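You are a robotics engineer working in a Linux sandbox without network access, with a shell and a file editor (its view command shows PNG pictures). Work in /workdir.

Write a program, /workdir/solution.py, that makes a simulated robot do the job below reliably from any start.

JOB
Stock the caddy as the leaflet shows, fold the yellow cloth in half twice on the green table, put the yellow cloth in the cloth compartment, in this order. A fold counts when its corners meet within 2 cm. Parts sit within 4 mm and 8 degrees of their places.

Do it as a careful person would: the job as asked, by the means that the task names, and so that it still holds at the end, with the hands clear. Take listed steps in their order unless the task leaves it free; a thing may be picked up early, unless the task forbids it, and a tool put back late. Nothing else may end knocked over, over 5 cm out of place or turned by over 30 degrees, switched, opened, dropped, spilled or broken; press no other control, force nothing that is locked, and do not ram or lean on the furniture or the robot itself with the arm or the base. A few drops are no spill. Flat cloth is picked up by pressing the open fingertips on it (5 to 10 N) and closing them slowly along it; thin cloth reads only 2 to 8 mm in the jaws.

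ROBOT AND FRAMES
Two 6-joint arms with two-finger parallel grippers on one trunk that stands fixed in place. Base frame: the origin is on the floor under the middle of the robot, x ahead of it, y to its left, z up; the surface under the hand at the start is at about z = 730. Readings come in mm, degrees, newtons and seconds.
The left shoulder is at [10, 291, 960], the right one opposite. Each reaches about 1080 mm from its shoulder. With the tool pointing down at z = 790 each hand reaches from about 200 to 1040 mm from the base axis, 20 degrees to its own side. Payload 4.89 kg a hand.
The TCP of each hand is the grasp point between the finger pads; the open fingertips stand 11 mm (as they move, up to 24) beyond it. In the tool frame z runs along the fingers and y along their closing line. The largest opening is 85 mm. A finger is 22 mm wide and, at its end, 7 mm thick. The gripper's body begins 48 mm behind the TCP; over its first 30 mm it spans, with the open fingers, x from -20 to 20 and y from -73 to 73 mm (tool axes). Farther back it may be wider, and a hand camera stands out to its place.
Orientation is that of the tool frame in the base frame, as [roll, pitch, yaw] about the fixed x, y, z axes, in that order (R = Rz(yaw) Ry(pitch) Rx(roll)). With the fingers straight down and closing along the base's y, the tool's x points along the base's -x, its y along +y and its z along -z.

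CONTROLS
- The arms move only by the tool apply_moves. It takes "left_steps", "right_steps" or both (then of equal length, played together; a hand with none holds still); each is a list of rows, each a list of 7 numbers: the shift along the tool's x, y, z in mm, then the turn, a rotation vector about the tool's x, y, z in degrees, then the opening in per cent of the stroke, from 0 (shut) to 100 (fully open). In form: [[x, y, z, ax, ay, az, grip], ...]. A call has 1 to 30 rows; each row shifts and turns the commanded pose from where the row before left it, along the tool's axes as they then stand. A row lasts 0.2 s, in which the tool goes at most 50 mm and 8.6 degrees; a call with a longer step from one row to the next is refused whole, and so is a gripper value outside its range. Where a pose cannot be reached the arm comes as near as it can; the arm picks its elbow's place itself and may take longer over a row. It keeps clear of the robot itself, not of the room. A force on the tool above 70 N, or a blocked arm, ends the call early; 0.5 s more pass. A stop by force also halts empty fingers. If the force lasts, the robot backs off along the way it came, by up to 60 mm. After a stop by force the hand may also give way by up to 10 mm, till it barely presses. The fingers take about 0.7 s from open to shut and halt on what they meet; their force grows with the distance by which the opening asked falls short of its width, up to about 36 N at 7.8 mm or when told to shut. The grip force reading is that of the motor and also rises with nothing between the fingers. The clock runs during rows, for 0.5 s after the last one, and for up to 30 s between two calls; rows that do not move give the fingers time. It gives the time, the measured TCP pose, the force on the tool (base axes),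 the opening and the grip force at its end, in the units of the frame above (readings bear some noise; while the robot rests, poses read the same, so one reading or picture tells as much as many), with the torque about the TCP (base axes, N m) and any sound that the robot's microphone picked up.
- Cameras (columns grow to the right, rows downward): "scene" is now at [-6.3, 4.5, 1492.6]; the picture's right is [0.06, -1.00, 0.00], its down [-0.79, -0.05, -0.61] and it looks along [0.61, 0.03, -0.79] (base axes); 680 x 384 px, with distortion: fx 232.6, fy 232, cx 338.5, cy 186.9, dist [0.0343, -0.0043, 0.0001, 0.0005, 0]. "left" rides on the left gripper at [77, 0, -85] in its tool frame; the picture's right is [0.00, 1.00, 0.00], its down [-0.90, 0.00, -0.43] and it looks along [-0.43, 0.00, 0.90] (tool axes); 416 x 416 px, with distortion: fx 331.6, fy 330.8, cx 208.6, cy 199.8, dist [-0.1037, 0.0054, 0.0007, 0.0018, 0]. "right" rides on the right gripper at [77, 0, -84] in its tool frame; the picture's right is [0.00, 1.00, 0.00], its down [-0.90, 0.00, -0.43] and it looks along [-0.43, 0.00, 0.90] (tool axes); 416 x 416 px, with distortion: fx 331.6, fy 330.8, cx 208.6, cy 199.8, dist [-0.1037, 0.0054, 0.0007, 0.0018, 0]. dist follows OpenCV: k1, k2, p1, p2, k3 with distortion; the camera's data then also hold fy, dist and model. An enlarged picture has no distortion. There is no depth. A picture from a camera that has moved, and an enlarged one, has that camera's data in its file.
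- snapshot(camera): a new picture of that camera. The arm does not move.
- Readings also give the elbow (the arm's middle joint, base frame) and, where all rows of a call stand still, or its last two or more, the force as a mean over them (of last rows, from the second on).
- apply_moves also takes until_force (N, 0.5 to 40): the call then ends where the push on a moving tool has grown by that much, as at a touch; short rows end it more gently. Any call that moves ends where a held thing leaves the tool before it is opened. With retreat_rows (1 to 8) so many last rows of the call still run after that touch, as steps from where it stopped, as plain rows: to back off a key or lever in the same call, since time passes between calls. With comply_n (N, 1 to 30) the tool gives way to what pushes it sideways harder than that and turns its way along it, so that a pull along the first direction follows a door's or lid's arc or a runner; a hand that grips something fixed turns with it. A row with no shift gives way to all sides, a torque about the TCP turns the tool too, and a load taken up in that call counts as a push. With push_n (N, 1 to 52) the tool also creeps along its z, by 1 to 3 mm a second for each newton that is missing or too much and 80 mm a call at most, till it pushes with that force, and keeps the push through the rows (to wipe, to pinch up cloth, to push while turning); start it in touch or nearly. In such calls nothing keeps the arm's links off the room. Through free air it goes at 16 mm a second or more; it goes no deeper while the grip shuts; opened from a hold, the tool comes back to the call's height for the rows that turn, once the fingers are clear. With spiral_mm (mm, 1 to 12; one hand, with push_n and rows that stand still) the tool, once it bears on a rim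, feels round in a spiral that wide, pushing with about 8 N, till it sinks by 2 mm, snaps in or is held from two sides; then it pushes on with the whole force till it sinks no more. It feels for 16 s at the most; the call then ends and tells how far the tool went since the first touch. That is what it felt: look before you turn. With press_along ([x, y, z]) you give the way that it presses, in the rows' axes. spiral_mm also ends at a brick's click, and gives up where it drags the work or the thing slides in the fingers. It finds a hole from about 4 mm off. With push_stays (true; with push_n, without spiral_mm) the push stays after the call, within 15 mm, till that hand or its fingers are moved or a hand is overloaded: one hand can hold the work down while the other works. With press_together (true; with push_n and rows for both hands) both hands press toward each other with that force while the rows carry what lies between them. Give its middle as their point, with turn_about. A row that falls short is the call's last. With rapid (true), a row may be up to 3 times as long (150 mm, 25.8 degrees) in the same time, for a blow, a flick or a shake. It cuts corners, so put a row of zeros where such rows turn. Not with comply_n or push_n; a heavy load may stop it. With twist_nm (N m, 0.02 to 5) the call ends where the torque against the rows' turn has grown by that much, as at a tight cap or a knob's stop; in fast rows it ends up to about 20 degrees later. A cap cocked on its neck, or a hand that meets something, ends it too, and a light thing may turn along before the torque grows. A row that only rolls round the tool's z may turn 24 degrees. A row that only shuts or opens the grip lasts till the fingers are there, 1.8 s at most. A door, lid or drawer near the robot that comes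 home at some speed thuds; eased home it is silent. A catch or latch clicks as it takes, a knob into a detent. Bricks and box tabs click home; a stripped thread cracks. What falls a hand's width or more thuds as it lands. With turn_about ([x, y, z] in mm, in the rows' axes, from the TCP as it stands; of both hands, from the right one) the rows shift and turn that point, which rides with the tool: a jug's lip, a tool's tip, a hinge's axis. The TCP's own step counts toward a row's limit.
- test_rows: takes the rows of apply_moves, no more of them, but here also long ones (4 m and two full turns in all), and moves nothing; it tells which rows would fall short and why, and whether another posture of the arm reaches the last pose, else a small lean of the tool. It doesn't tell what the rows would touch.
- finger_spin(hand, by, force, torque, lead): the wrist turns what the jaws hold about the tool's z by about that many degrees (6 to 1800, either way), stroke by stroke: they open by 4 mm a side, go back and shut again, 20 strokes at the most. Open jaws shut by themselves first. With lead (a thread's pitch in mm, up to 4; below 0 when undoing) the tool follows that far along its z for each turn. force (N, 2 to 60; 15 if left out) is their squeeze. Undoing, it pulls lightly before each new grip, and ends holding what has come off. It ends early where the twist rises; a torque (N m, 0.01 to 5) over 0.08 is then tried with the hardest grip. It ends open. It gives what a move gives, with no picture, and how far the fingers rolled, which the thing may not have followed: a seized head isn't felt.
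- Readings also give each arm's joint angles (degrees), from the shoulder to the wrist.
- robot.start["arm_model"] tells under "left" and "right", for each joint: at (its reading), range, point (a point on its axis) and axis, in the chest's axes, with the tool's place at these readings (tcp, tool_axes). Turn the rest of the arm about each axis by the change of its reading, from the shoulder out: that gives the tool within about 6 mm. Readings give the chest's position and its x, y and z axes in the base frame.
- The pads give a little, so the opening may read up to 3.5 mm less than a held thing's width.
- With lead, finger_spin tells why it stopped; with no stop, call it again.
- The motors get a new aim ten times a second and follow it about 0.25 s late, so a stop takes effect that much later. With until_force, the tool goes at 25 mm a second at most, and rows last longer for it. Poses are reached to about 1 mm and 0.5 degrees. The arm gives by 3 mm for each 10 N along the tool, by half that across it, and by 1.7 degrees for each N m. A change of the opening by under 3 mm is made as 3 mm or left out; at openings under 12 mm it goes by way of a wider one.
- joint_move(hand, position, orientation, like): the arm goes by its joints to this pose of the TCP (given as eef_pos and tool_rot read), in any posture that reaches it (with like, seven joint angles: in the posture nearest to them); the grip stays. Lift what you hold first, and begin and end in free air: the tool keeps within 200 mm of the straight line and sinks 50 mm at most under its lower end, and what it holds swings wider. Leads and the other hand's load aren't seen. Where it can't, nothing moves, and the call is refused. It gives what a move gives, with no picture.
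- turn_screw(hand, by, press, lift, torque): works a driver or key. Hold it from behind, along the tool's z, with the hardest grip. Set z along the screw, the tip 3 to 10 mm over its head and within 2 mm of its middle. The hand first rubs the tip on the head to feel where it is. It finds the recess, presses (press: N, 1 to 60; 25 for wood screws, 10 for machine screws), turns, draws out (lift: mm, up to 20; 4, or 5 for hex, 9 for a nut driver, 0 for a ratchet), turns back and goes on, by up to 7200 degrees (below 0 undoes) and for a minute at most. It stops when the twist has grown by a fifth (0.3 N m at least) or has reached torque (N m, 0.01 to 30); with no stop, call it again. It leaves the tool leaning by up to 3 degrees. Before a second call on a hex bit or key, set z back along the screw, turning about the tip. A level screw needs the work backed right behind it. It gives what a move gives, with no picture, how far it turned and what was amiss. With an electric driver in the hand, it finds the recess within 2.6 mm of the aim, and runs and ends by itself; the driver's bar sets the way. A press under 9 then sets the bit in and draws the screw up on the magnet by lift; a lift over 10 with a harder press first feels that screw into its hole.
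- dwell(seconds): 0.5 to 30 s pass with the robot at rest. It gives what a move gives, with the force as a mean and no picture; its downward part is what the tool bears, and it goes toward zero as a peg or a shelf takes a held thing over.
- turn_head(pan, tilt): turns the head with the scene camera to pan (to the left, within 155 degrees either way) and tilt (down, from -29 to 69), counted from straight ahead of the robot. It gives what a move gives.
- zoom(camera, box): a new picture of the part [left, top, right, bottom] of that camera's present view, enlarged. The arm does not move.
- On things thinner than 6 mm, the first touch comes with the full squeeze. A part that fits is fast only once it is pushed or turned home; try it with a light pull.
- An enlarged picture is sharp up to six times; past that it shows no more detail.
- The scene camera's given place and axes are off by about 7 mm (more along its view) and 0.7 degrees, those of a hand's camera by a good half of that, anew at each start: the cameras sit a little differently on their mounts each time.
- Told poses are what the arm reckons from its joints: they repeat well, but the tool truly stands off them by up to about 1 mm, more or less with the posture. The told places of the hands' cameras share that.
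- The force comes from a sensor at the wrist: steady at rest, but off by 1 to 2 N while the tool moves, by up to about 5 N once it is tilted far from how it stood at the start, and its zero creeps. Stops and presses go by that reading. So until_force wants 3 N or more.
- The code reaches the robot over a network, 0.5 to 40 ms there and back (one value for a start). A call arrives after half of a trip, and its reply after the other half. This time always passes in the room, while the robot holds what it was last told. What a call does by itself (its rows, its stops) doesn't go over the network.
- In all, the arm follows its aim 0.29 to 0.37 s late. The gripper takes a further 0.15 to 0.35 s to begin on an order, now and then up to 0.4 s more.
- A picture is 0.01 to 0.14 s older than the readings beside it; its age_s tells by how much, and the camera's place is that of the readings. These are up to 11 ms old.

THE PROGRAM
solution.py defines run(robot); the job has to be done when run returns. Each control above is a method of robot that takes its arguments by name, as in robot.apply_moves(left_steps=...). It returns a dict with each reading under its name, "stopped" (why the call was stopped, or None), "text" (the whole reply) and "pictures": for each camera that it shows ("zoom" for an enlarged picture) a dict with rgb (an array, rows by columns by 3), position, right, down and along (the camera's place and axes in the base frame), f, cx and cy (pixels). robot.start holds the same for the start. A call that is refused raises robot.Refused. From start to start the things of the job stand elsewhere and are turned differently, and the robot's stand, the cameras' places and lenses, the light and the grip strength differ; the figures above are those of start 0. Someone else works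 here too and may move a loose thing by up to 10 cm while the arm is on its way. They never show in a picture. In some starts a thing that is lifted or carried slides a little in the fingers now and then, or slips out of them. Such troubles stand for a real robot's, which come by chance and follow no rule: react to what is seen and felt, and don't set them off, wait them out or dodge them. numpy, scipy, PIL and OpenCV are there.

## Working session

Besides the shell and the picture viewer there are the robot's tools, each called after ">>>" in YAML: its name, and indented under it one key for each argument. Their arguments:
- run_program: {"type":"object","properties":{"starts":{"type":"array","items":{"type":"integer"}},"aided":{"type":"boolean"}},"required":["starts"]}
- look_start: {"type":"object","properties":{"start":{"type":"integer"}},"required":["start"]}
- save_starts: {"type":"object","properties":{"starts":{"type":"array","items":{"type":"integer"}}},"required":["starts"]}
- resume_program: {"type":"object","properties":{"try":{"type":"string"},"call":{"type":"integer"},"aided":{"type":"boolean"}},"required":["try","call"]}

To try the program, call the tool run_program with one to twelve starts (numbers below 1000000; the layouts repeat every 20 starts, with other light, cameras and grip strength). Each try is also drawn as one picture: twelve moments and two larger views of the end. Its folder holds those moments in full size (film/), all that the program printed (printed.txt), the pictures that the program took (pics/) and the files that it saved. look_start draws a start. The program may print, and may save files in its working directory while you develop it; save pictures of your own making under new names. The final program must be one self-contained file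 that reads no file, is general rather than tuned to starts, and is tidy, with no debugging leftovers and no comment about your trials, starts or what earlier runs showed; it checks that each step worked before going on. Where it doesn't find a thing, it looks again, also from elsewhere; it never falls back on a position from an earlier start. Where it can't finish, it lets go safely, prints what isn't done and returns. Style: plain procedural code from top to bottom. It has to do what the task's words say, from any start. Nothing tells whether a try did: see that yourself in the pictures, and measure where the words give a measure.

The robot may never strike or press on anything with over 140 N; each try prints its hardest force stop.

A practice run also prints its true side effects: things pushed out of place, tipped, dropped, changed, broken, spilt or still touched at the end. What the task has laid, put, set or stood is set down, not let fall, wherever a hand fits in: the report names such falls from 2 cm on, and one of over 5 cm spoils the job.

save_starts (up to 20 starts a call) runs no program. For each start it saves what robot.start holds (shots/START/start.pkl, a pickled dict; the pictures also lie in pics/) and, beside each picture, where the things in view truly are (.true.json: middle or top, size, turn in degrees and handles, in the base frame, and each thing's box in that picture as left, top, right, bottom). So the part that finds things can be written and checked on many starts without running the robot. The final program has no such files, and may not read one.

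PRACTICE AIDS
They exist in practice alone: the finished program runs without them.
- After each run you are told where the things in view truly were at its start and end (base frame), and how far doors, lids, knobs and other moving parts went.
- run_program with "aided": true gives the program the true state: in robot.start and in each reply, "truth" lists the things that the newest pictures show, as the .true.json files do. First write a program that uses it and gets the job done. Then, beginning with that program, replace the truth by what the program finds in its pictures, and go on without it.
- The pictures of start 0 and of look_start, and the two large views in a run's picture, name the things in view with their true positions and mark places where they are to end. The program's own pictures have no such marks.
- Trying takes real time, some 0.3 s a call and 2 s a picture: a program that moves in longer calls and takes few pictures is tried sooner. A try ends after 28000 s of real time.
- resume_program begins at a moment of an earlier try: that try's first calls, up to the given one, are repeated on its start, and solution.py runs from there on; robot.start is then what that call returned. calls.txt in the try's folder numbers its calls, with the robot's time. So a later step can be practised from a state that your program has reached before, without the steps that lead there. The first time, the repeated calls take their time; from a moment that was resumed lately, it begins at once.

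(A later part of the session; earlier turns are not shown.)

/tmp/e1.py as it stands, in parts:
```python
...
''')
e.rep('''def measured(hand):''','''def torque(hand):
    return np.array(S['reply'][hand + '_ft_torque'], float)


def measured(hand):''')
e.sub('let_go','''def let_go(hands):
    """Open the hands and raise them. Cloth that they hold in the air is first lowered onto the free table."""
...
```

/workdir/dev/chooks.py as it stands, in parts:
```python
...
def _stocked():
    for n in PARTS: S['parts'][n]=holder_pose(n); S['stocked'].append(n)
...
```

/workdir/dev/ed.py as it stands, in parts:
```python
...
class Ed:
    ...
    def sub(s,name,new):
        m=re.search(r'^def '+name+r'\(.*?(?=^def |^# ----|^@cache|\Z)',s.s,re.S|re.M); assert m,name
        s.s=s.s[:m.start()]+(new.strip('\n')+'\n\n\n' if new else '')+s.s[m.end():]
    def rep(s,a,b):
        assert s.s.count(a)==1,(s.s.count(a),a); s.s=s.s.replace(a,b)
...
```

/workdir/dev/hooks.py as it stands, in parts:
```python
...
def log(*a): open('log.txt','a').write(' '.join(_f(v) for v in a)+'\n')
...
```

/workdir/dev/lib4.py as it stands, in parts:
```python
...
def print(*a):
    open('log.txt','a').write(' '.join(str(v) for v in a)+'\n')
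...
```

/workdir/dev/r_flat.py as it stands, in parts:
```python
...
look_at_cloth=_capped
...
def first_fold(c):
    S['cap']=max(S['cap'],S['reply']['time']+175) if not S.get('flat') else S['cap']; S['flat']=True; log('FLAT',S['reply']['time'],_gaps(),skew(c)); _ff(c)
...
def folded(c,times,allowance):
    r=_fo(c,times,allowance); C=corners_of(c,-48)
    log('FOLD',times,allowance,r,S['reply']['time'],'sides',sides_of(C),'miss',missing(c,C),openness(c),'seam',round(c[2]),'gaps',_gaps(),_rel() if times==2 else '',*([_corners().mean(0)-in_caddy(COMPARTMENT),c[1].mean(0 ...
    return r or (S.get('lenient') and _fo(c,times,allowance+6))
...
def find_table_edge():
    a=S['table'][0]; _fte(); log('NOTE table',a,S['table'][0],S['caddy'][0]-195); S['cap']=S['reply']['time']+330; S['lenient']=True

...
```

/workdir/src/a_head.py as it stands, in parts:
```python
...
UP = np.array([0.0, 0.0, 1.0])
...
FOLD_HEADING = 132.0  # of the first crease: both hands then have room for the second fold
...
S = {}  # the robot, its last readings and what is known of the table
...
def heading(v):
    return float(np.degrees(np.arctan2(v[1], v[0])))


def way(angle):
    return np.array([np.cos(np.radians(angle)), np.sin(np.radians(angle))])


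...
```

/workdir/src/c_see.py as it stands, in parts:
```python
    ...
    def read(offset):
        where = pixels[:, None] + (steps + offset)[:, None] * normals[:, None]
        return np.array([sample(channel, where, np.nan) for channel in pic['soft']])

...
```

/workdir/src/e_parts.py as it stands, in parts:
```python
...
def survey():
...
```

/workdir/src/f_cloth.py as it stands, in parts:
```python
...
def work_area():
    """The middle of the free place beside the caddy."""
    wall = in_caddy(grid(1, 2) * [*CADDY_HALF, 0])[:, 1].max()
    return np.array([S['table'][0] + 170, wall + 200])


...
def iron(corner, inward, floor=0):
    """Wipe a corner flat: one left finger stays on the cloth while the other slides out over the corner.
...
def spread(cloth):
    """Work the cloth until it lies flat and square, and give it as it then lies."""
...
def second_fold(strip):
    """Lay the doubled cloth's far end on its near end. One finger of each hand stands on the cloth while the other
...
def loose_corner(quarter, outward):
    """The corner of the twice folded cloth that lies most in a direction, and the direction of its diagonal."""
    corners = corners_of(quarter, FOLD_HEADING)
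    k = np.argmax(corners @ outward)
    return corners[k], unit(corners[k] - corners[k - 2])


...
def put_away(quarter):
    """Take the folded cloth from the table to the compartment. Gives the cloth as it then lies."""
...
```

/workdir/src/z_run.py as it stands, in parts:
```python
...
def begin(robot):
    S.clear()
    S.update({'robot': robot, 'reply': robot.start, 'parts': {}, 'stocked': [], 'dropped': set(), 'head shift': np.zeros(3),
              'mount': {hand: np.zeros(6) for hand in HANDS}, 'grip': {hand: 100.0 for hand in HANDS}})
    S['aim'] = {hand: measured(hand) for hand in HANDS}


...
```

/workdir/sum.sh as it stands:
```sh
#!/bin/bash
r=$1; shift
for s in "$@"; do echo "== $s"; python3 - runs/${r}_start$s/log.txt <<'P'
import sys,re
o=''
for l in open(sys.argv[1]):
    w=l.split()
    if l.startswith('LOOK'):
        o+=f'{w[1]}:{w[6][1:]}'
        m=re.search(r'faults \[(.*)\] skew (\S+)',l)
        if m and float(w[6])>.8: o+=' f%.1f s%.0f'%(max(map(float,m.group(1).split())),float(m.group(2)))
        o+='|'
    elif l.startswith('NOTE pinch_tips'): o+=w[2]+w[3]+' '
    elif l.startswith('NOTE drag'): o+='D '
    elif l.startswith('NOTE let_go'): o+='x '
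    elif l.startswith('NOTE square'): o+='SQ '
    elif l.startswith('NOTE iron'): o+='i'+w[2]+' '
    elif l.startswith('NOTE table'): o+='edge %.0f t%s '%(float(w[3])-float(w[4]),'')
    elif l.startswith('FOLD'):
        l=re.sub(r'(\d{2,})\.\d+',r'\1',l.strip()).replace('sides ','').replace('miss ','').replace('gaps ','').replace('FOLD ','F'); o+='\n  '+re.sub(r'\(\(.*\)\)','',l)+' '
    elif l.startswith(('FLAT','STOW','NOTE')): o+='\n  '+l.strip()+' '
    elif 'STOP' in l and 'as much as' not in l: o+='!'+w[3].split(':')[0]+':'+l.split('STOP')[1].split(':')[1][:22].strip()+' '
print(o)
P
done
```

```bash
cd /workdir && python3 - <<'E'
s=open('/tmp/e1.py').read()
i=s.index("e.rep('''def measured(hand):'''"); j=s.index("e.sub('let_go'")
s=s[:i]+s[j:]
open('/tmp/e1.py','w').write(s)
b=open('src/b_move.py').read()
b=b.replace("def measured(hand):","def torque(hand):\n    return np.array(S['reply'][hand + '_ft_torque'], float)\n\n\ndef measured(hand):")
open('src/b_move.py','w').write(b)
E
python3 /tmp/e1.py; cat > dev/r_cyc.py <<'E'

_press=press
def press(spots,n,floor=0):
    t0={h:torque(h) for h in spots}; R0={h:S['aim'][h][1] for h in spots}; k=_N[0]
    _press(spots,n,floor)
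    log('PRESS',_sys._getframe(2).f_code.co_name,_sys._getframe(3).f_code.co_name,_N[0]-k,*[(h[0],float((torque(h)-t0[h])@np.cross(R0[h][:,1],UP)),float(Rotation.from_matrix(R0[h].T@S['aim'][h][1]).as_rotvec(degrees=True)[0])) for h in spots])
def run(robot):
    begin(robot)
    survey(); _stocked()
    n=int(abs(robot.start['left_eef_pos'][0])*10)
    find_table_edge(); S['cap']=520
    try:
        cloth=look_at_cloth()
        for k in range(9):
            S['op']=(44,38)[(n+k)%2]; 
            c=spread(cloth); log('NOTE op',S['op']); S['cap']=max(S['cap'],S['reply']['time']+150) if S['reply']['time']<480 else S['cap']
            first_fold(c)
            cloth = look_at_cloth(work_area(), 4)
            if not folded(cloth, 1, 1): continue
            second_fold(cloth)
            cloth = look_at_cloth(work_area() + [-20, 90], 8)
            if not folded(cloth, 2, 8): continue
            corner, outward = loose_corner(cloth, way(FOLD_HEADING - 45))
            iron(corner, way(heading(outward) + 191), 6)
            cloth = look_at_cloth(cloth[1].mean(0), 8)
            if not folded(cloth, 2, 0): continue
            cloth = put_away(cloth)
            folded(cloth, 2, 1)
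            if S['reply']['time']>400: break
    except RuntimeError as e: print(e)
E
./build.sh && python3 dev/syn.py 13 15 8 | tail -12; ./build.sh dev/hooks.py dev/chooks.py dev/r_flat.py dev/r_cyc.py; grep -n "^def refind_caddy" -A28 src/*.py | cut -c1-170
```

```text
1832 solution.py

 13: dir [1. 0.] look far813 | look far815 | f1 far819 | dy 8 lean 6 lay C-11 | 
 15: dir [ 1. -0.] f1 C4 | f2 roll166 | dy -161 lean 24 lay C-11 | 
 8: dir [1. 0.] f1 C4 | dy -61 lean 0 lay C1 | 1971 solution.py
src/e_parts.py:288:def refind_caddy(pic):
src/e_parts.py-289-    """Correct the caddy's pose from a hand's picture. Tells whether enough of its rims were seen."""
src/e_parts.py-290-    for half, angles in ((6, (0,)), (120, range(-12, 13, 3))):
src/e_parts.py-291-        caddy, support = fit_caddy(pic, match_rims(pic, S['caddy'], half, angles))
src/e_parts.py-292-        if support > 45:
src/e_parts.py-293-            shift = flat(caddy - S['caddy'])
src/e_parts.py-294-            S['caddy'] = caddy
src/e_parts.py-295-            for name in S['stocked']:
src/e_parts.py-296-                S['parts'][name] = holder_pose(name)
src/e_parts.py-297-            return norm(shift)
src/e_parts.py-298-    return None
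src/e_parts.py-299-
src/e_parts.py-300-
src/e_parts.py-301-def holder_pose(name):
src/e_parts.py-302-    return in_caddy([*PARTS[name]['place'][:2], CADDY_FLOOR]), spin(S['caddy'][2])
src/e_parts.py-303-
src/e_parts.py-304-
src/e_parts.py-305-def insert(name, span, held, lean):
src/e_parts.py-306-    """Set the held part into its holder, or else back on the table. Tells whether it went into the holder."""
src/e_parts.py-307-    rim = PARTS[name]['place'][2]
src/e_parts.py-308-    for attempt in range(3):
src/e_parts.py-309-        if not carry(name, span, held, *over_holder(name, held, rim + 20)):
src/e_parts.py-310-            return False
src/e_parts.py-311-        pic = snapshot('right')
src/e_parts.py-312-        shift = refind_caddy(pic)
src/e_parts.py-313-        if shift is None or shift < 8:
src/e_parts.py-314-            break
src/e_parts.py-315-    if name in S['dropped'] and upside_down(pic, name, held_pose(held)):
src/e_parts.py-316-        set_down(name, span, flipped(name, held), lean)
```

>>> run_program:
  starts: [113,117,118,109,111,115,108,101,103,106,112,119]
  aided: true

```text
start 113: the program ran to its end; ended at 524 s after 219 calls; force stops 0; side effects: none; picture: runs/071_start113/film.png
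truly, at the start (base frame, mm): contact spray can middle [788.0, -204.0, 778.0], turned -46.0 degrees; screen cleaner middle [734.0, -298.0, 775.0], turned 81.0 degrees; dusting brush middle [797.0, -120.0, 768.0], turned -13.0 degrees; solder dispenser middle [937.0, -167.0, 761.0], turned -3.0 degrees; heat paste middle [873.0, -221.0, 749.0], turned -175.0 degrees; orange tape roll middle [875.0, -129.0, 739.0], turned 7.0 degrees; fuse pack middle [593.0, -260.0, 745.0], turned -180.0 degrees; yellow cloth middle [821.0, 394.0, 751.0], its own corners [[732.0, 382.0, 735.0], [785.0, 374.0, 730.0], [914.0, 369.0, 731.0], [783.0, 452.0, 731.0]], 20% lying open; green table top [898.0, 177.0, 730.0], turned -90.0 degrees; cloth compartment top [819.0, 10.0, 736.0], turned -90.0 degrees; grey caddy middle [753.0, 10.0, 744.0], turned -90.0 degrees; leaflet middle [1053.0, 85.0, 863.0], turned -89.0 degrees
truly, at the end (base frame, mm): contact spray can middle [788.0, -204.0, 778.0], turned -46.0 degrees; screen cleaner middle [734.0, -298.0, 775.0], turned 81.0 degrees; dusting brush middle [797.0, -120.0, 768.0], turned -13.0 degrees; solder dispenser middle [937.0, -167.0, 761.0], turned -3.0 degrees; heat paste middle [873.0, -221.0, 749.0], turned -175.0 degrees; orange tape roll middle [875.0, -129.0, 739.0], turned 7.0 degrees; fuse pack middle [593.0, -260.0, 745.0], turned -180.0 degrees; yellow cloth middle [736.0, 343.0, 733.0], its own corners [[584.0, 229.0, 731.0], [847.0, 203.0, 744.0], [890.0, 413.0, 732.0], [615.0, 407.0, 732.0]], 79% lying open; green table top [898.0, 177.0, 730.0], turned -90.0 degrees; cloth compartment top [819.0, 10.0, 736.0], turned -90.0 degrees; leaflet middle [1053.0, 85.0, 863.0], turned -89.0 degrees; grey caddy middle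 [753.0, 10.0, 744.0], turned -90.0 degrees
dev cap

start 117: the program ran to its end; ended at 555 s after 239 calls; force stops 0; side effects: none; picture: runs/071_start117/film.png
truly, at the start (base frame, mm): contact spray can middle [803.0, -142.0, 778.0], turned 37.0 degrees; screen cleaner middle [788.0, -304.0, 775.0], turned 10.0 degrees; dusting brush middle [809.0, -204.0, 768.0], turned 106.0 degrees; solder dispenser middle [971.0, -89.0, 761.0], turned -59.0 degrees; heat paste middle [929.0, -225.0, 749.0], turned -16.0 degrees; orange tape roll middle [712.0, -179.0, 739.0], turned -96.0 degrees; fuse pack middle [627.0, -226.0, 745.0], turned 150.0 degrees; yellow cloth middle [784.0, 297.0, 750.0], its own corners [[689.0, 281.0, 739.0], [750.0, 279.0, 731.0], [889.0, 261.0, 731.0], [728.0, 325.0, 731.0]], 21% lying open; green table top [898.0, 177.0, 730.0], turned -90.0 degrees; cloth compartment top [819.0, 10.0, 736.0], turned -90.0 degrees; grey caddy middle [753.0, 10.0, 744.0], turned -90.0 degrees
truly, at the end (base frame, mm): contact spray can middle [803.0, -142.0, 778.0], turned 37.0 degrees; screen cleaner middle [788.0, -304.0, 775.0], turned 10.0 degrees; dusting brush middle [809.0, -204.0, 768.0], turned 106.0 degrees; solder dispenser middle [971.0, -89.0, 761.0], turned -59.0 degrees; heat paste middle [929.0, -225.0, 749.0], turned -16.0 degrees; orange tape roll middle [712.0, -179.0, 739.0], turned -96.0 degrees; fuse pack middle [627.0, -226.0, 745.0], turned 150.0 degrees; yellow cloth middle [749.0, 363.0, 732.0], its own corners [[860.0, 201.0, 732.0], [904.0, 466.0, 731.0], [644.0, 526.0, 738.0], [594.0, 262.0, 741.0]], 97% lying open; green table top [898.0, 177.0, 730.0], turned -90.0 degrees; cloth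 compartment top [819.0, 10.0, 736.0], turned -90.0 degrees; grey caddy middle [753.0, 10.0, 744.0], turned -90.0 degrees
dev cap

start 118: the program ran to its end; ended at 478 s after 209 calls; force stops 0; side effects: none; picture: runs/071_start118/film.png
truly, at the start (base frame, mm): contact spray can middle [883.0, -371.0, 778.0], turned 141.0 degrees; screen cleaner middle [734.0, -395.0, 775.0], turned -149.0 degrees; dusting brush middle [727.0, -298.0, 768.0], turned 24.0 degrees; solder dispenser middle [629.0, -224.0, 761.0], turned -72.0 degrees; heat paste middle [761.0, -181.0, 749.0], turned 87.0 degrees; orange tape roll middle [865.0, -239.0, 739.0], turned -158.0 degrees; fuse pack middle [591.0, -286.0, 745.0], turned 172.0 degrees; yellow cloth middle [878.0, 298.0, 747.0], its own corners [[764.0, 292.0, 732.0], [825.0, 266.0, 731.0], [974.0, 271.0, 731.0], [870.0, 325.0, 765.0]], 28% lying open; green table top [898.0, 127.0, 730.0], turned -90.0 degrees; cloth compartment top [819.0, -40.0, 736.0], turned -90.0 degrees; grey caddy middle [753.0, -40.0, 744.0], turned -90.0 degrees
truly, at the end (base frame, mm): contact spray can middle [883.0, -371.0, 778.0], turned 141.0 degrees; screen cleaner middle [734.0, -395.0, 775.0], turned -149.0 degrees; dusting brush middle [727.0, -298.0, 768.0], turned 24.0 degrees; solder dispenser middle [629.0, -224.0, 761.0], turned -72.0 degrees; heat paste middle [761.0, -181.0, 749.0], turned 87.0 degrees; orange tape roll middle [865.0, -239.0, 739.0], turned -158.0 degrees; fuse pack middle [591.0, -286.0, 745.0], turned 172.0 degrees; yellow cloth middle [828.0, -36.0, 740.0], its own corners [[862.0, 27.0, 756.0], [896.0, 16.0, 737.0], [893.0, 34.0, 742.0], [884.0, 33.0, 748.0]],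 26% lying open; green table top [898.0, 127.0, 730.0], turned -90.0 degrees; cloth compartment top [819.0, -40.0, 736.0], turned -90.0 degrees; folded blue t-shirt middle [788.0, -652.0, 759.0], turned -89.0 degrees; folded blue t-shirt middle [784.0, -662.0, 739.0], turned -91.0 degrees; grey caddy middle [753.0, -40.0, 744.0], turned -90.0 degrees

start 109: the program ran to its end; ended at 522 s after 223 calls; force stops 1, the hardest at 70 N; side effects: none; picture: runs/071_start109/film.png
truly, at the start (base frame, mm): contact spray can middle [797.0, -332.0, 778.0], turned -121.0 degrees; screen cleaner middle [781.0, -270.0, 775.0], turned -118.0 degrees; dusting brush middle [603.0, -290.0, 768.0], turned 37.0 degrees; solder dispenser middle [1018.0, -346.0, 761.0], turned 37.0 degrees; heat paste middle [694.0, -457.0, 749.0], turned 79.0 degrees; orange tape roll middle [696.0, -308.0, 739.0], turned -6.0 degrees; fuse pack middle [890.0, -423.0, 745.0], turned -59.0 degrees; yellow cloth middle [863.0, 164.0, 748.0], its own corners [[783.0, 220.0, 731.0], [806.0, 180.0, 731.0], [900.0, 71.0, 731.0], [879.0, 215.0, 740.0]], 25% lying open; green table top [898.0, 28.0, 730.0], turned -90.0 degrees; cloth compartment top [819.0, -140.0, 736.0], turned -90.0 degrees; grey caddy middle [753.0, -140.0, 744.0], turned -90.0 degrees
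truly, at the end (base frame, mm): contact spray can middle [797.0, -332.0, 778.0], turned -121.0 degrees; screen cleaner middle [781.0, -270.0, 775.0], turned -118.0 degrees; dusting brush middle [603.0, -290.0, 768.0], turned 37.0 degrees; solder dispenser middle [1018.0, -346.0, 761.0], turned 37.0 degrees; heat paste middle [694.0, -457.0, 749.0], turned 79.0 degrees; orange tape roll middle [696.0, -308.0, 739.0], turned -6.0 degrees; fuse pack middle [890.0, -423.0, 745.0], turned -59.0 degrees; yellow cloth middle [827.0, -133.0, 740.0], its own corners [[888.0, -61.0, 740.0], [891.0, -74.0, 737.0], [892.0, -76.0, 750.0], [892.0, -69.0, 740.0]], 27% lying open; green table top [898.0, 28.0, 730.0], turned -90.0 degrees; cloth compartment top [819.0, -140.0, 736.0], turned -90.0 degrees; folded blue t-shirt middle [788.0, -752.0, 759.0], turned -89.0 degrees; folded blue t-shirt middle [784.0, -762.0, 739.0], turned -91.0 degrees; grey caddy middle [753.0, -140.0, 744.0], turned -90.0 degrees

start 111: the program ran to its end; ended at 546 s after 212 calls; force stops 0; side effects: none; picture: runs/071_start111/film.png
truly, at the start (base frame, mm): contact spray can middle [720.0, -187.0, 778.0], turned 178.0 degrees; screen cleaner middle [635.0, -388.0, 775.0], turned -154.0 degrees; dusting brush middle [791.0, -225.0, 768.0], turned 110.0 degrees; solder dispenser middle [547.0, -234.0, 761.0], turned 74.0 degrees; heat paste middle [492.0, -269.0, 749.0], turned -49.0 degrees; orange tape roll middle [490.0, -379.0, 739.0], turned 105.0 degrees; fuse pack middle [658.0, -212.0, 745.0], turned -158.0 degrees; yellow cloth middle [625.0, 322.0, 746.0], its own corners [[528.0, 359.0, 733.0], [579.0, 323.0, 731.0], [692.0, 241.0, 731.0], [642.0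, 381.0, 734.0]], 24% lying open; green table top [698.0, 127.0, 730.0], turned -90.0 degrees; cloth compartment top [619.0, -40.0, 736.0], turned -90.0 degrees; folded blue t-shirt middle [588.0, -652.0, 759.0], turned -89.0 degrees; folded blue t-shirt middle [584.0, -662.0, 739.0], turned -91.0 degrees; grey caddy middle [553.0, -40.0, 744.0], turned -90.0 degrees; leaflet middle [843.0, 78.0, 863.0], turned -91.0 degrees
truly, at the end (base frame, mm): contact spray can middle [720.0, -187.0, 778.0], turned 178.0 degrees; screen cleaner middle [635.0, -388.0, 775.0], turned -154.0 degrees; dusting brush middle [791.0, -225.0, 768.0], turned 110.0 degrees; solder dispenser middle [547.0, -234.0, 761.0], turned 74.0 degrees; heat paste middle [492.0, -269.0, 749.0], turned -49.0 degrees; orange tape roll middle [490.0, -379.0, 739.0], turned 105.0 degrees; fuse pack middle [658.0, -212.0, 745.0], turned -158.0 degrees; yellow cloth middle [582.0, 274.0, 733.0], its own corners [[685.0, 117.0, 748.0], [615.0, 371.0, 738.0], [479.0, 430.0, 731.0], [442.0, 162.0, 731.0]], 77% lying open; green table top [698.0, 127.0, 730.0], turned -90.0 degrees; cloth compartment top [619.0, -40.0, 736.0], turned -90.0 degrees; leaflet middle [843.0, 78.0, 863.0], turned -91.0 degrees; grey caddy middle [553.0, -40.0, 744.0], turned -90.0 degrees
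dev cap

start 115: the program ran to its end; ended at 553 s after 238 calls; force stops 2, the hardest at 70 N; side effects: none; picture: runs/071_start115/film.png
truly, at the start (base frame, mm): contact spray can middle [673.0, -204.0, 778.0], turned 60.0 degrees; screen cleaner middle [604.0, -189.0, 775.0], turned 145.0 degrees; dusting brush middle [405.0, -188.0, 768.0], turned -56.0 degrees; solder dispenser middle [427.0, -277.0, 761.0], turned 20.0 degrees; heat paste middle [698.0, -124.0, 749.0], turned -34.0 degrees; orange tape roll middle [532.0, -180.0, 739.0], turned 154.0 degrees; fuse pack middle [540.0, -272.0, 745.0], turned 11.0 degrees; yellow cloth middle [588.0, 366.0, 746.0], its own corners [[477.0, 368.0, 733.0], [540.0, 346.0, 731.0], [679.0, 301.0, 733.0], [593.0, 468.0, 734.0]], 27% lying open; green table top [698.0, 177.0, 730.0], turned -90.0 degrees; cloth compartment top [619.0, 10.0, 736.0], turned -90.0 degrees; grey caddy middle [553.0, 10.0, 744.0], turned -90.0 degrees; leaflet middle [898.0, 39.0, 863.0], turned -93.0 degrees; folded blue t-shirt middle [588.0, -602.0, 759.0], turned -89.0 degrees
truly, at the end (base frame, mm): contact spray can middle [673.0, -204.0, 778.0], turned 60.0 degrees; screen cleaner middle [604.0, -189.0, 775.0], turned 145.0 degrees; dusting brush middle [405.0, -188.0, 768.0], turned -56.0 degrees; solder dispenser middle [427.0, -277.0, 761.0], turned 20.0 degrees; heat paste middle [698.0, -124.0, 749.0], turned -34.0 degrees; orange tape roll middle [532.0, -180.0, 739.0], turned 154.0 degrees; fuse pack middle [540.0, -272.0, 745.0], turned 11.0 degrees; yellow cloth middle [618.0, 17.0, 740.0], its own corners [[683.0, 80.0, 741.0], [658.0, 78.0, 737.0], [673.0, 70.0, 757.0], [681.0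, 82.0, 751.0]], 25% lying open; green table top [698.0, 177.0, 730.0], turned -90.0 degrees; cloth compartment top [619.0, 10.0, 736.0], turned -90.0 degrees; folded blue t-shirt middle [588.0, -602.0, 759.0], turned -89.0 degrees; folded blue t-shirt middle [584.0, -612.0, 739.0], turned -91.0 degrees; leaflet middle [898.0, 39.0, 863.0], turned -93.0 degrees; grey caddy middle [553.0, 10.0, 744.0], turned -90.0 degrees

start 108: the program ran to its end; ended at 536 s after 250 calls; force stops 0; side effects: none; picture: runs/071_start108/film.png
truly, at the start (base frame, mm): contact spray can middle [561.0, -504.0, 778.0], turned 82.0 degrees; screen cleaner middle [396.0, -411.0, 775.0], turned 97.0 degrees; dusting brush middle [550.0, -325.0, 768.0], turned -125.0 degrees; solder dispenser middle [424.0, -336.0, 761.0], turned 63.0 degrees; heat paste middle [495.0, -490.0, 749.0], turned -35.0 degrees; orange tape roll middle [657.0, -502.0, 739.0], turned -35.0 degrees; fuse pack middle [560.0, -432.0, 745.0], turned 2.0 degrees; yellow cloth middle [640.0, 64.0, 748.0], its own corners [[557.0, 123.0, 743.0], [580.0, 50.0, 730.0], [679.0, -16.0, 731.0], [782.0, 78.0, 731.0]], 31% lying open; green table top [698.0, -23.0, 730.0], turned -90.0 degrees; cloth compartment top [619.0, -190.0, 736.0], turned -90.0 degrees; grey caddy middle [553.0, -190.0, 744.0], turned -90.0 degrees; leaflet middle [897.0, -245.0, 863.0], turned -97.0 degrees; folded blue t-shirt middle [588.0, -802.0, 759.0], turned -89.0 degrees
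truly, at the end (base frame, mm): contact spray can middle [561.0, -504.0, 778.0], turned 82.0 degrees; screen cleaner middle [396.0, -411.0, 775.0], turned 97.0 degrees; dusting brush middle [550.0, -325.0, 768.0], turned -125.0 degrees; solder dispenser middle [424.0, -336.0, 761.0], turned 63.0 degrees; heat paste middle [495.0, -490.0, 749.0], turned -35.0 degrees; orange tape roll middle [657.0, -502.0, 739.0], turned -35.0 degrees; fuse pack middle [560.0, -432.0, 745.0], turned 2.0 degrees; yellow cloth middle [529.0, 107.0, 732.0], its own corners [[650.0, -24.0, 746.0], [396.0, -12.0, 745.0], [401.0, 250.0, 739.0], [671.0, 232.0, 739.0]], 93% lying open; green table top [698.0, -23.0, 730.0], turned -90.0 degrees; cloth compartment top [619.0, -190.0, 736.0], turned -90.0 degrees; grey caddy middle [553.0, -190.0, 744.0], turned -90.0 degrees; leaflet middle [897.0, -245.0, 863.0], turned -97.0 degrees
dev cap

start 101: the program ran to its end; ended at 533 s after 224 calls; force stops 0; side effects: none; picture: runs/071_start101/film.png
truly, at the start (base frame, mm): contact spray can middle [537.0, -349.0, 778.0], turned 21.0 degrees; screen cleaner middle [703.0, -366.0, 775.0], turned -22.0 degrees; dusting brush middle [649.0, -239.0, 768.0], turned 165.0 degrees; solder dispenser middle [774.0, -432.0, 761.0], turned 26.0 degrees; heat paste middle [706.0, -239.0, 749.0], turned 78.0 degrees; orange tape roll middle [632.0, -403.0, 739.0], turned -75.0 degrees; fuse pack middle [786.0, -234.0, 745.0], turned -59.0 degrees; yellow cloth middle [697.0, 168.0, 752.0], its own corners [[603.0, 175.0, 740.0], [665.0, 158.0, 730.0], [784.0, 118.0, 731.0], [667.0, 207.0, 732.0]], 20% lying open; green table top [798.0, 77.0, 730.0], turned -90.0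 degrees; cloth compartment top [719.0, -90.0, 736.0], turned -90.0 degrees; grey caddy middle [653.0, -90.0, 744.0], turned -90.0 degrees
truly, at the end (base frame, mm): contact spray can middle [537.0, -349.0, 778.0], turned 21.0 degrees; screen cleaner middle [703.0, -366.0, 775.0], turned -22.0 degrees; dusting brush middle [649.0, -239.0, 768.0], turned 165.0 degrees; solder dispenser middle [774.0, -432.0, 761.0], turned 26.0 degrees; heat paste middle [706.0, -239.0, 749.0], turned 78.0 degrees; orange tape roll middle [632.0, -403.0, 739.0], turned -75.0 degrees; fuse pack middle [786.0, -234.0, 745.0], turned -59.0 degrees; yellow cloth middle [617.0, 201.0, 732.0], its own corners [[745.0, 346.0, 732.0], [757.0, 75.0, 744.0], [492.0, 52.0, 734.0], [475.0, 322.0, 741.0]], 97% lying open; green table top [798.0, 77.0, 730.0], turned -90.0 degrees; cloth compartment top [719.0, -90.0, 736.0], turned -90.0 degrees; grey caddy middle [653.0, -90.0, 744.0], turned -90.0 degrees; leaflet middle [1015.0, -113.0, 863.0], turned -84.0 degrees; red drive module middle [508.0, 720.0, 741.0], turned -90.0 degrees; green drive module middle [553.0, 720.0, 741.0], turned -90.0 degrees; blue drive module middle [598.0, 720.0, 741.0], turned -90.0 degrees
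dev cap

start 103: the program ran to its end; ended at 536 s after 229 calls; force stops 0; side effects: none; picture: runs/071_start103/film.png
truly, at the start (base frame, mm): contact spray can middle [926.0, -363.0, 778.0], turned 41.0 degrees; screen cleaner middle [646.0, -278.0, 775.0], turned -167.0 degrees; dusting brush middle [552.0, -340.0, 768.0], turned 93.0 degrees; solder dispenser middle [641.0, -413.0, 761.0], turned 41.0 degrees; heat paste middle [857.0, -160.0, 749.0], turned 9.0 degrees; orange tape roll middle [805.0, -426.0, 739.0], turned 127.0 degrees; fuse pack middle [724.0, -302.0, 745.0], turned -2.0 degrees; yellow cloth middle [696.0, 179.0, 746.0], its own corners [[607.0, 249.0, 735.0], [641.0, 184.0, 731.0], [723.0, 81.0, 731.0], [770.0, 237.0, 736.0]], 29% lying open; green table top [798.0, 77.0, 730.0], turned -90.0 degrees; cloth compartment top [719.0, -90.0, 736.0], turned -90.0 degrees; grey caddy middle [653.0, -90.0, 744.0], turned -90.0 degrees
truly, at the end (base frame, mm): contact spray can middle [926.0, -363.0, 778.0], turned 41.0 degrees; screen cleaner middle [646.0, -278.0, 775.0], turned -167.0 degrees; dusting brush middle [552.0, -340.0, 768.0], turned 93.0 degrees; solder dispenser middle [641.0, -413.0, 761.0], turned 41.0 degrees; heat paste middle [857.0, -160.0, 749.0], turned 9.0 degrees; orange tape roll middle [805.0, -426.0, 739.0], turned 127.0 degrees; fuse pack middle [724.0, -302.0, 745.0], turned -2.0 degrees; yellow cloth middle [663.0, 195.0, 733.0], its own corners [[831.0, 98.0, 741.0], [583.0, 44.0, 732.0], [496.0, 292.0, 737.0], [748.0, 348.0, 744.0]], 90% lying open; green table top [798.0, 77.0, 730.0], turned -90.0 degrees; cloth compartment top [719.0, -90.0, 736.0], turned -90.0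 degrees; grey caddy middle [653.0, -90.0, 744.0], turned -90.0 degrees; leaflet middle [1006.0, -110.0, 863.0], turned -90.0 degrees
dev cap

start 106: the program ran to its end; ended at 595 s after 242 calls; force stops 0; side effects: none; picture: runs/071_start106/film.png
truly, at the start (base frame, mm): contact spray can middle [603.0, -442.0, 778.0], turned -20.0 degrees; screen cleaner middle [524.0, -222.0, 775.0], turned -118.0 degrees; dusting brush middle [591.0, -220.0, 768.0], turned -63.0 degrees; solder dispenser middle [532.0, -313.0, 761.0], turned -17.0 degrees; heat paste middle [618.0, -329.0, 749.0], turned -134.0 degrees; orange tape roll middle [777.0, -283.0, 739.0], turned 138.0 degrees; fuse pack middle [461.0, -322.0, 745.0], turned -6.0 degrees; yellow cloth middle [654.0, 283.0, 749.0], its own corners [[555.0, 275.0, 735.0], [608.0, 260.0, 731.0], [727.0, 216.0, 731.0], [654.0, 322.0, 750.0]], 27% lying open; green table top [748.0, 78.0, 730.0], turned -90.0 degrees; cloth compartment top [669.0, -90.0, 736.0], turned -90.0 degrees; grey caddy middle [603.0, -90.0, 744.0], turned -90.0 degrees; folded blue t-shirt middle [638.0, -702.0, 759.0], turned -89.0 degrees; folded blue t-shirt middle [634.0, -712.0, 739.0], turned -91.0 degrees
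truly, at the end (base frame, mm): contact spray can middle [603.0, -442.0, 778.0], turned -20.0 degrees; screen cleaner middle [524.0, -222.0, 775.0], turned -118.0 degrees; dusting brush middle [591.0, -220.0, 768.0], turned -63.0 degrees; solder dispenser middle [532.0, -313.0, 761.0], turned -17.0 degrees; heat paste middle [618.0, -329.0, 749.0], turned -134.0 degrees; orange tape roll middle [777.0, -283.0, 739.0], turned 138.0 degrees; fuse pack middle [461.0, -322.0, 745.0], turned -6.0 degrees; yellow cloth middle [682.0, -84.0, 740.0], its own corners [[742.0, -17.0, 743.0], [735.0, -19.0, 753.0], [740.0, -23.0, 755.0], [747.0, -21.0, 743.0]], 26% lying open; green table top [748.0, 78.0, 730.0], turned -90.0 degrees; cloth compartment top [669.0, -90.0, 736.0], turned -90.0 degrees; grey caddy middle [603.0, -90.0, 744.0], turned -90.0 degrees; folded blue t-shirt middle [638.0, -702.0, 759.0], turned -89.0 degrees; folded blue t-shirt middle [634.0, -712.0, 739.0], turned -91.0 degrees; leaflet middle [956.0, -208.0, 863.0], turned -82.0 degrees
dev cap

start 112: the program ran to its end; ended at 478 s after 209 calls; force stops 0; side effects: none; picture: runs/071_start112/film.png
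truly, at the start (base frame, mm): contact spray can middle [753.0, -329.0, 778.0], turned -71.0 degrees; screen cleaner middle [829.0, -299.0, 775.0], turned -107.0 degrees; dusting brush middle [605.0, -415.0, 768.0], turned 2.0 degrees; solder dispenser middle [648.0, -373.0, 761.0], turned -12.0 degrees; heat paste middle [603.0, -357.0, 749.0], turned -176.0 degrees; orange tape roll middle [692.0, -441.0, 739.0], turned 177.0 degrees; fuse pack middle [524.0, -304.0, 745.0], turned 152.0 degrees; yellow cloth middle [686.0, 162.0, 749.0], its own corners [[591.0, 151.0, 736.0], [641.0, 138.0, 731.0], [781.0, 122.0, 731.0], [643.0, 231.0, 731.0]], 24% lying open; green table top [798.0, 27.0, 730.0], turned -90.0 degrees; cloth compartment top [719.0, -140.0, 736.0], turned -90.0 degrees; grey caddy middle [653.0, -140.0, 744.0], turned -90.0 degrees
truly, at the end (base frame, mm): contact spray can middle [753.0, -329.0, 778.0], turned -71.0 degrees; screen cleaner middle [829.0, -299.0, 775.0], turned -107.0 degrees; dusting brush middle [605.0, -415.0, 768.0], turned 2.0 degrees; solder dispenser middle [648.0, -373.0, 761.0], turned -12.0 degrees; heat paste middle [603.0, -357.0, 749.0], turned -176.0 degrees; orange tape roll middle [692.0, -441.0, 739.0], turned 177.0 degrees; fuse pack middle [524.0, -304.0, 745.0], turned 152.0 degrees; yellow cloth middle [723.0, -136.0, 740.0], its own corners [[786.0, -73.0, 753.0], [782.0, -69.0, 744.0], [786.0, -72.0, 737.0], [775.0, -94.0, 751.0]], 27% lying open; green table top [798.0, 27.0, 730.0], turned -90.0 degrees; cloth compartment top [719.0, -140.0, 736.0], turned -90.0 degrees; folded blue t-shirt middle [688.0, -752.0, 759.0], turned -89.0 degrees; folded blue t-shirt middle [684.0, -762.0, 739.0],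 turned -91.0 degrees; grey caddy middle [653.0, -140.0, 744.0], turned -90.0 degrees

start 119: the program ran to its end; ended at 579 s after 261 calls; force stops 0; side effects: none; picture: runs/071_start119/film.png
truly, at the start (base frame, mm): contact spray can middle [553.0, -350.0, 778.0], turned 18.0 degrees; screen cleaner middle [631.0, -348.0, 775.0], turned 35.0 degrees; dusting brush middle [630.0, -273.0, 768.0], turned -142.0 degrees; solder dispenser middle [859.0, -335.0, 761.0], turned -119.0 degrees; heat paste middle [716.0, -287.0, 749.0], turned 70.0 degrees; orange tape roll middle [660.0, -470.0, 739.0], turned -155.0 degrees; fuse pack middle [796.0, -377.0, 745.0], turned 118.0 degrees; yellow cloth middle [725.0, 131.0, 748.0], its own corners [[627.0, 170.0, 738.0], [650.0, 109.0, 731.0], [761.0, 36.0, 731.0], [758.0, 181.0, 759.0]], 26% lying open; green table top [848.0, 27.0, 730.0], turned -90.0 degrees; cloth compartment top [769.0, -140.0, 736.0], turned -90.0 degrees; grey caddy middle [703.0, -140.0, 744.0], turned -90.0 degrees
truly, at the end (base frame, mm): contact spray can middle [553.0, -350.0, 778.0], turned 18.0 degrees; screen cleaner middle [631.0, -348.0, 775.0], turned 35.0 degrees; dusting brush middle [630.0, -273.0, 768.0], turned -142.0 degrees; solder dispenser middle [859.0, -335.0, 761.0], turned -119.0 degrees; heat paste middle [716.0, -287.0, 749.0], turned 70.0 degrees; orange tape roll middle [660.0, -470.0, 739.0], turned -155.0 degrees; fuse pack middle [796.0, -377.0, 745.0], turned 118.0 degrees; yellow cloth middle [775.0, -133.0, 739.0], its own corners [[841.0, -74.0, 752.0], [842.0, -72.0, 749.0], [838.0, -70.0, 746.0], [838.0, -72.0, 744.0]], 26% lying open; green table top [848.0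, 27.0, 730.0], turned -90.0 degrees; cloth compartment top [769.0, -140.0, 736.0], turned -90.0 degrees; folded blue t-shirt middle [738.0, -752.0, 759.0], turned -89.0 degrees; folded blue t-shirt middle [734.0, -762.0, 739.0], turned -91.0 degrees; grey caddy middle [703.0, -140.0, 744.0], turned -90.0 degrees
```

```bash
cd /workdir && ./sum.sh 071 113 117 118 109 111 115 108 101 103 106 112 119 | sed 's/NOTE op /op/; s/FLAT \([0-9]*\)[^)]*)/FLAT \1/' | cut -c1-420
```

```text
== 113
edge -7 t 1:.20|D x 2:.51|^tt 3:.53|^rr 4:.80|^rr 5:.82 f3.4 s-4|^rr 6:.83 f3.3 s1|i-37 i44 7:.83 f3.2 s4|^rr 8:.83 f3.9 s-2|i-46 i35 9:.84 f3.7 s-3|^rr 10:.80|^rr 11:.85 f4.3 s-5|i-45 i37 12:.86 f3.8 s-0|^rr 13:.87 f2.6 s10|i-42 i43 14:.88 f2.6 s8|15:.88 f2.6 s9|D x 16:.40|^tt 17:.73|^rr 
== 117
edge -6 t 1:.20|D x x 2:.33|vtt 3:.66|^rr 4:.95 f2.3 s3|i-41 5:.96 f1.8 s1|^rr 6:.96 f2.9 s-12|SQ 7:.99 f2.3 s-4|i-38 i52 8:.99 f2.0 s-6|^rr 9:.97 f2.1 s6|i-46 i135 10:.98 f1.0 s-1|
  op44 
  FLAT 290 -0.86 11:.50|
  F1 1 True 326 [272 133 277 137] [1.44 -1.19 0.44 2.2] 0.50 seam 12 (279 15 272 12 279 272) 12:.25|
  F2 8 True 355 [143 139 132 135] [12 1.46 3.3 4.6] 0.25 seam 13 (26 30 11 4 9 27)  i98 13:.27|
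  F2 0 False 370 [149 140 138 141] [12 4.2 1.02 -1.6] 0.27 seam 9 (26 32 22 4 19 28)  D x 14:.35|^tt 15:.34|D x 16:.53|^tt 17:.81 f6.2 s35|^rr 18:.97 f2.2 s-13|i-146 i37 i123 
== 118
edge -9 t 1:.27|D x 2:.43|^tt x 3:.40|4:.41|vtr 5:.44|D x 6:.33|^tt 7:.55|^rr 8:.67|vrr 9:.91 f2.2 s-8|i-44 i44 10:.88 f4.9 s-15|11:.87 f4.7 s-18|^rr 12:.97 f1.1 s7|SQ 13:.98 f0.9 s2|
  op44 
  FLAT 327 1.9 14:.49|
  F1 1 False 363 [269 135 282 127] [-0.81 -1.34 4.4 -0.05] 0.49 seam 12 (271 34 274 25 280 266) 15:.26|
  F2 8 True 392 [137 137 137 139] [3.6 2.5 2.2 0.75] 0.26 seam 18 (41 14 17 26 41 21)  i101 16:.25|
  F2 0 True 406 [136 138 133 136] [1.39 2.6 1.41 0.57] 0.25 seam 16 (34 16 10 20 30 19)  17:.25|
  F2 10 True 433 [138 137 137 134] [1.8 2.8 2.3 1.8] 0.25 seam 18 (36 16 11 20 31 21)  
  STOW scoop True [520.2 357.2] 549.7 6 4.4 (35 21 7 21 27 22) 18:.25|
  F2 1 False 478 [133 142 134 136] [3.5 4.9 5.8 0.26] 0.25 seam 37 (40 19 11 24 35 24)  [64 68 9.8] [7.3 2.9] 
== 109
edge -8 t 1:.24|D x 2:.38|vtt 3:.71|^rr 4:.97 f1.6 s1|i-133 i137 5:.98 f0.8 s-3|
  op44 
  FLAT 162 -2.9 6:.49|
  F1 1 True 194 [272 130 274 135] [3.1 -0.86 0.35 -0.49] 0.49 seam 4 (275 13 271 15 276 271) 7:.25|
  F2 8 True 225 [135 137 136 135] [1.9 1.6 3.4 0.46] 0.25 seam 23 (13 14 22 7 25 9)  i118 8:.25|
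  F2 0 False 242 [134 138 136 135] [1.7 1.6 4.2 1.10] 0.25 seam 28 (5 21 22 5 25 3)  D x 9:.46|vtt !stretch_edge:the force on the tool 10:.70|^rr 11:.97 f1.2 s3|i-132 12:.97 f0.7 s8|SQ 13:.98 f0.8 s5|
  op38 
  FLAT 368 4.8 14:.49|
  F1 1 True 405 [269 130 277 134] [1.22 -2.2 1.03 -1.14] 0.49 seam 5 (17 271 20 277 280 269) 15:.26|
  F2 8 True 433 [133 137 140 140] [1.33 0.60 3.0 4.0] 0.26 seam 20 (9 19 14 11 23 6)  i99 16:.26|
  F2 0 False 448 [133 137 140 141] [1.15 0.49 3.2 4.7] 0.26 seam 20 (10 17 14 10 18 5)  17:.26|
  F2 10 True 476 [142 133 136 142] [6.0 1.22 0.66 3.4] 0.26 seam 25 (10 21 16 9 22 6)  
  STOW scoop True [523.8 255.1] 550.5 18 3.9 (13 10 1 10 11 10) 18:.26|
  F2 1 False 521 [129 138 144 141] [2.1 6.7 3.2 7.4] 0.26 seam 13 (14 13 12 9 18 6)  [71 70 5.8] [5.4 5.4] 
== 111
edge -9 t 1:.22|D x 2:.51|^rt 3:.65|^tr x 4:.45|5:.46|D x 6:.36|vtt 7:.43|^rr 8:.45|D x 9:.31|^rt 10:.70|^rr 11:.98 f1.6 s-9|SQ 12:.99 f1.2 s-1|i-137 13:.98 f0.7 s2|
  op38 
  FLAT 358 1.6 14:.49|
  F1 1 True 391 [270 134 271 132] [-0.39 -0.91 0.05 -0.79] 0.49 seam 4 (15 270 9 271 271 271) 15:.26|
  F2 8 True 420 [141 136 140 135] [4.1 1.8 3.2 -3.4] 0.26 seam 13 (3 30 18 21 32 20)  i103 16:.28|
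  F2 0 False 435 [152 140 143 139] [6.2 4.7 0.12 -2.2] 0.28 seam 6 (2 39 8 38 41 36)  D x 17:.34|^tt x 18:.26|D x 19:.38|^rt 
== 115
edge -6 t 1:.26|D x 2:.41|^tt 3:.65|^rt 4:.70|^rr 5:.85 f4.5 s-9|i-46 i41 6:.85 f3.9 s-4|^rr 7:.88 f2.6 s1|i-48 i37 8:.89 f2.8 s-5|^rr 9:.91 f3.1 s-8|i-56 i39 10:.91 f2.6 s-4|^rr 11:.98 f1.3 s3|i138 !press:the force on the tool !press:the force on the tool 12:.89 f2.4 s8|13:.98 f0.9 s4|i-132 i48 14:.89 f1.8 s10|15:.98 f0.6 s11|SQ 16:.94 f1.4 s0|17:.98 f1.1 s-1|
  op38 
  FLAT 399 -1.26 18:.50|
  F1 1 True 438 [268 135 277 135] [-0.09 -2.5 1.7 0.61] 0.50 seam 4 (29 276 28 277 277 279) 19:.24|
  F2 8 True 467 [129 135 135 136] [1.46 1.35 4.3 2.1] 0.24 seam 16 (30 20 30 12 35 32)  i97 20:.24|
  F2 0 True 480 [130 135 132 137] [1.34 2.6 0.19 2.6] 0.24 seam 16 (30 33 15 9 21 30)  21:.24|
  F2 10 False 511 [138 130 135 133] [4.9 1.09 1.7 0.84] 0.24 seam 31 (30 32 17 10 24 31)  
  STOW scoop True [323.2 242.7] 350.8 24 4.4 (31 29 9 8 4 32) 22:.24|
  F2 1 False 553 [133 134 136 133] [3.3 3.8 1.6 5.2] 0.24 seam 29 (25 26 16 10 21 27)  [55 67 10] [-2.8 6.2] 
== 108
edge -9 t 1:.30|D x 2:.28|vtt 3:.43|D x 4:.33|^tt 5:.58|^tr 6:.76|^rr 7:.90 f2.5 s10|SQ 8:.91 f2.0 s6|i-129 i-38 i49 i142 9:.92 f1.8 s5|10:.91 f1.6 s8|SQ 11:.94 f1.6 s3|12:.93 f1.6 s3|i-41 i45 i138 13:.94 f1.6 s10|14:.94 f1.8 s11|SQ 15:.94 f1.7 s2|16:.94 f1.6 s2|^rr 17:.94 f1.9 s-8|SQ 18:.95 f1.8 s-3|i-45 i43 19:.96 f1.1 s-7|SQ 20:.96 f1.0 s-4|i-139 21:.95 f1.4 s-2|^rr 22:.93 f1.8 s-1|i-41 i46 i140 23:.93 f1.8 s-3|^r
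== 101
edge -9 t 1:.21|D x 2:.32|^tt 3:.67|^rr 4:.98 f1.1 s9|SQ 5:.00 f0.9 s5|
  op38 
  FLAT 156 4.7 6:.49|
  F1 1 True 191 [271 134 277 134] [-0.08 -2.5 2.4 1.7] 0.49 seam 4 (16 275 15 272 280 267) 7:.26|
  F2 8 True 219 [136 136 139 139] [2.1 1.49 1.8 5.3] 0.26 seam 23 (16 14 12 25 27 10)  i98 8:.26|
  F2 0 False 235 [136 136 139 139] [2.0 2.0 1.41 4.2] 0.26 seam 21 (12 13 10 19 21 8)  9:.26|
  F2 10 True 264 [141 136 135 141] [5.4 1.8 1.17 0.79] 0.26 seam 15 (12 14 12 22 22 11)  
  STOW scoop True [420.8 227.9] 450.0 0 4.4 (4 14 16 17 15 14) 10:.25|
  F2 1 False 308 [128 135 149 134] [0.96 3.9 4.2 7.7] 0.25 seam 15 (10 14 16 16 20 9)  [71 63 5.8] [6.6 2.1] D x 11:.37|vtt 12:.40|^tr 13:.45|D x 14:.39|D x 15:.32|^tt 16:.70|^rr 17:.97 f1.1 s9|SQ 
== 103
edge -7 t 1:.28|D x 2:.40|^rt 3:.88 f6.0 s-25|SQ 4:.94 f3.2 s-10|i-123 i-34 5:.98 f1.6 s-12|SQ 6:.99 f1.7 s-3|i-124 7:.98 f1.6 s-4|^rr 8:.99 f1.6 s4|i-45 9:.99 f1.7 s7|10:.99 f2.0 s8|^rr 11:.99 f1.2 s-1|i-136 i-48 12:.00 f0.6 s-1|
  op38 
  FLAT 281 -1.27 13:.50|
  F1 1 True 317 [271 134 277 135] [0.75 -0.05 -0.12 -0.67] 0.50 seam 4 (4 277 3 279 280 275) 14:.25|
  F2 8 True 346 [123 140 149 137] [1.22 0.23 4.2 5.1] 0.25 seam 23 (15 7 3 11 12 5)  i101 15:.26|
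  F2 0 False 361 [124 137 152 140] [0.25 1.7 2.5 6.4] 0.26 seam 20 (16 4 3 11 13 5)  D x 16:.35|vrt 17:.45|D x 18:.33|^tt 19:.52|20:.52|^rt 21:.88 f6.1 s-21|i-33 
== 106
edge -6 t 1:.25|D x 2:.46|vtt 3:.43|D x 4:.37|^tt 5:.48|^rr 6:.97 f0.8 s-4|
  op44 
  FLAT 201 -3.5 7:.48|
  F1 1 False 232 [271 132 280 129] [1.17 -0.35 -1.02 5.2] 0.48 seam 24 (20 273 16 274 285 261) 8:.25|
  F2 8 False 261 [135 136 136 137] [3.7 5.0 1.05 6.4] 0.25 seam 67 (17 17 168 171 3 168)  D x 9:.24|D x x 10:.20|D x 11:.36|^tt 12:.82 f6.8 s-6|^rr 13:.99 f1.0 s4|i136 14:.99 f1.0 s3|
  op38 
  FLAT 437 3.0 15:.49|
  F1 1 True 478 [270 127 274 141] [2.3 -1.19 -1.7 3.6] 0.49 seam 6 (271 9 276 7 274 273) 16:.25|
  F2 8 True 507 [132 136 136 139] [2.2 1.5 1.38 3.2] 0.25 seam 16 (14 13 22 3 20 16)  i95 17:.25|
  F2 0 False 523 [132 134 135 142] [2.5 1.25 -0.42 2.1] 0.25 seam 16 (10 12 16 2 16 11)  18:.25|
  F2 10 True 553 [141 133 135 137] [3.6 2.3 1.8 0.86] 0.25 seam 18 (14 9 19 2 19 15)  
  STOW scoop True [373.7 171.4] 401.9 0 4.5 (4 10 8 2 7 6) 
== 112
edge -8 t 1:.24|D x 2:.38|^tt x 3:.36|4:.36|^tt 5:.31|6:.31|D x 7:.30|vtt 8:.34|D x 9:.34|^rt 10:.75|^rr 11:.97 f2.4 s-8|i-45 i44 12:.99 f0.9 s-6|SQ 13:.00 f0.7 s-2|
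  op44 
  FLAT 329 -2.0 14:.50|
  F1 1 True 364 [272 136 275 134] [-0.31 1.41 4.1 0.62] 0.50 seam 6 (271 25 269 3 271 269) 15:.25|
  F2 8 True 392 [134 136 134 142] [2.0 1.6 1.45 3.8] 0.25 seam 13 (13 8 29 13 20 23)  i98 16:.26|
  F2 0 False 407 [132 136 136 146] [1.9 1.39 2.1 5.9] 0.26 seam 11 (11 6 23 9 17 18)  17:.25|
  F2 10 True 433 [141 135 135 137] [3.4 1.19 1.33 2.0] 0.25 seam 20 (11 10 25 10 20 17)  
  STOW scoop True [417.5 225.9] 450.4 0 4.0 (6 5 13 20 11 16) 18:.25|
  F2 1 True 478 [135 137 135 138] [3.0 4.7 2.9 2.6] 0.25 seam 14 (11 9 28 24 16 27)  [62 63 10] [-0.43 2.7] 
== 119
edge -8 t 1:.26|D x 2:.40|vtt 3:.41|4:.41|D x 5:.41|^tt 6:.72|^rr 7:.92 f3.4 s-20|SQ 8:.90 f3.5 s-6|i-52 i37 i127 9:.91 f4.2 s-12|10:.90 f4.3 s-12|^rr 11:.98 f4.5 s17|i136 12:.98 f2.3 s9|i46 i135 13:.99 f0.9 s3|14:.99 f1.8 s4|i44 i134 15:.94 f2.3 s5|16:.94 f3.9 s9|^rr 17:.97 f2.5 s15|SQ 18:.98 f1.3 s-2|i-42 19:.98 f0.8 s-6|20:.98 f0.8 s-5|SQ 21:.99 f0.7 s-2|22:.99 f0.7 s-1|
  op44 
  FLAT 432 -1.06 23:.49|
  F1 1 True 461 [267 133 274 135] [-0.90 -1.9 -1.6 0.19] 0.49 seam 11 (19 272 2 274 274 272) 24:.25|
  F2 8 True 490 [133 137 134 140] [0.35 2.0 1.8 5.6] 0.25 seam 11 (10 4 2 14 12 5)  i100 25:.25|
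  F2 0 False 506 [134 136 134 141] [0.23 3.0 1.5 3.0] 0.25 seam 9 (7 3 1 9 8 4)  26:.25|
  F2 10 True 534 [142 134 136 135] [4.5 0.91 1.15 2.0] 0.25 seam 13 (8 3 1 11 9 5)  
  STOW scoop True [473.5 261.2] 499.5 6 4.0 (3 4 4 10 6 7) 27:.25|
  F2 1 True 579 [135 135 134 139] [3.1 5.9 2.2 1.8] 0.25 seam 5 (4 5 3 9 8 6)  [71 68 11] [1.33 5.2] 
```

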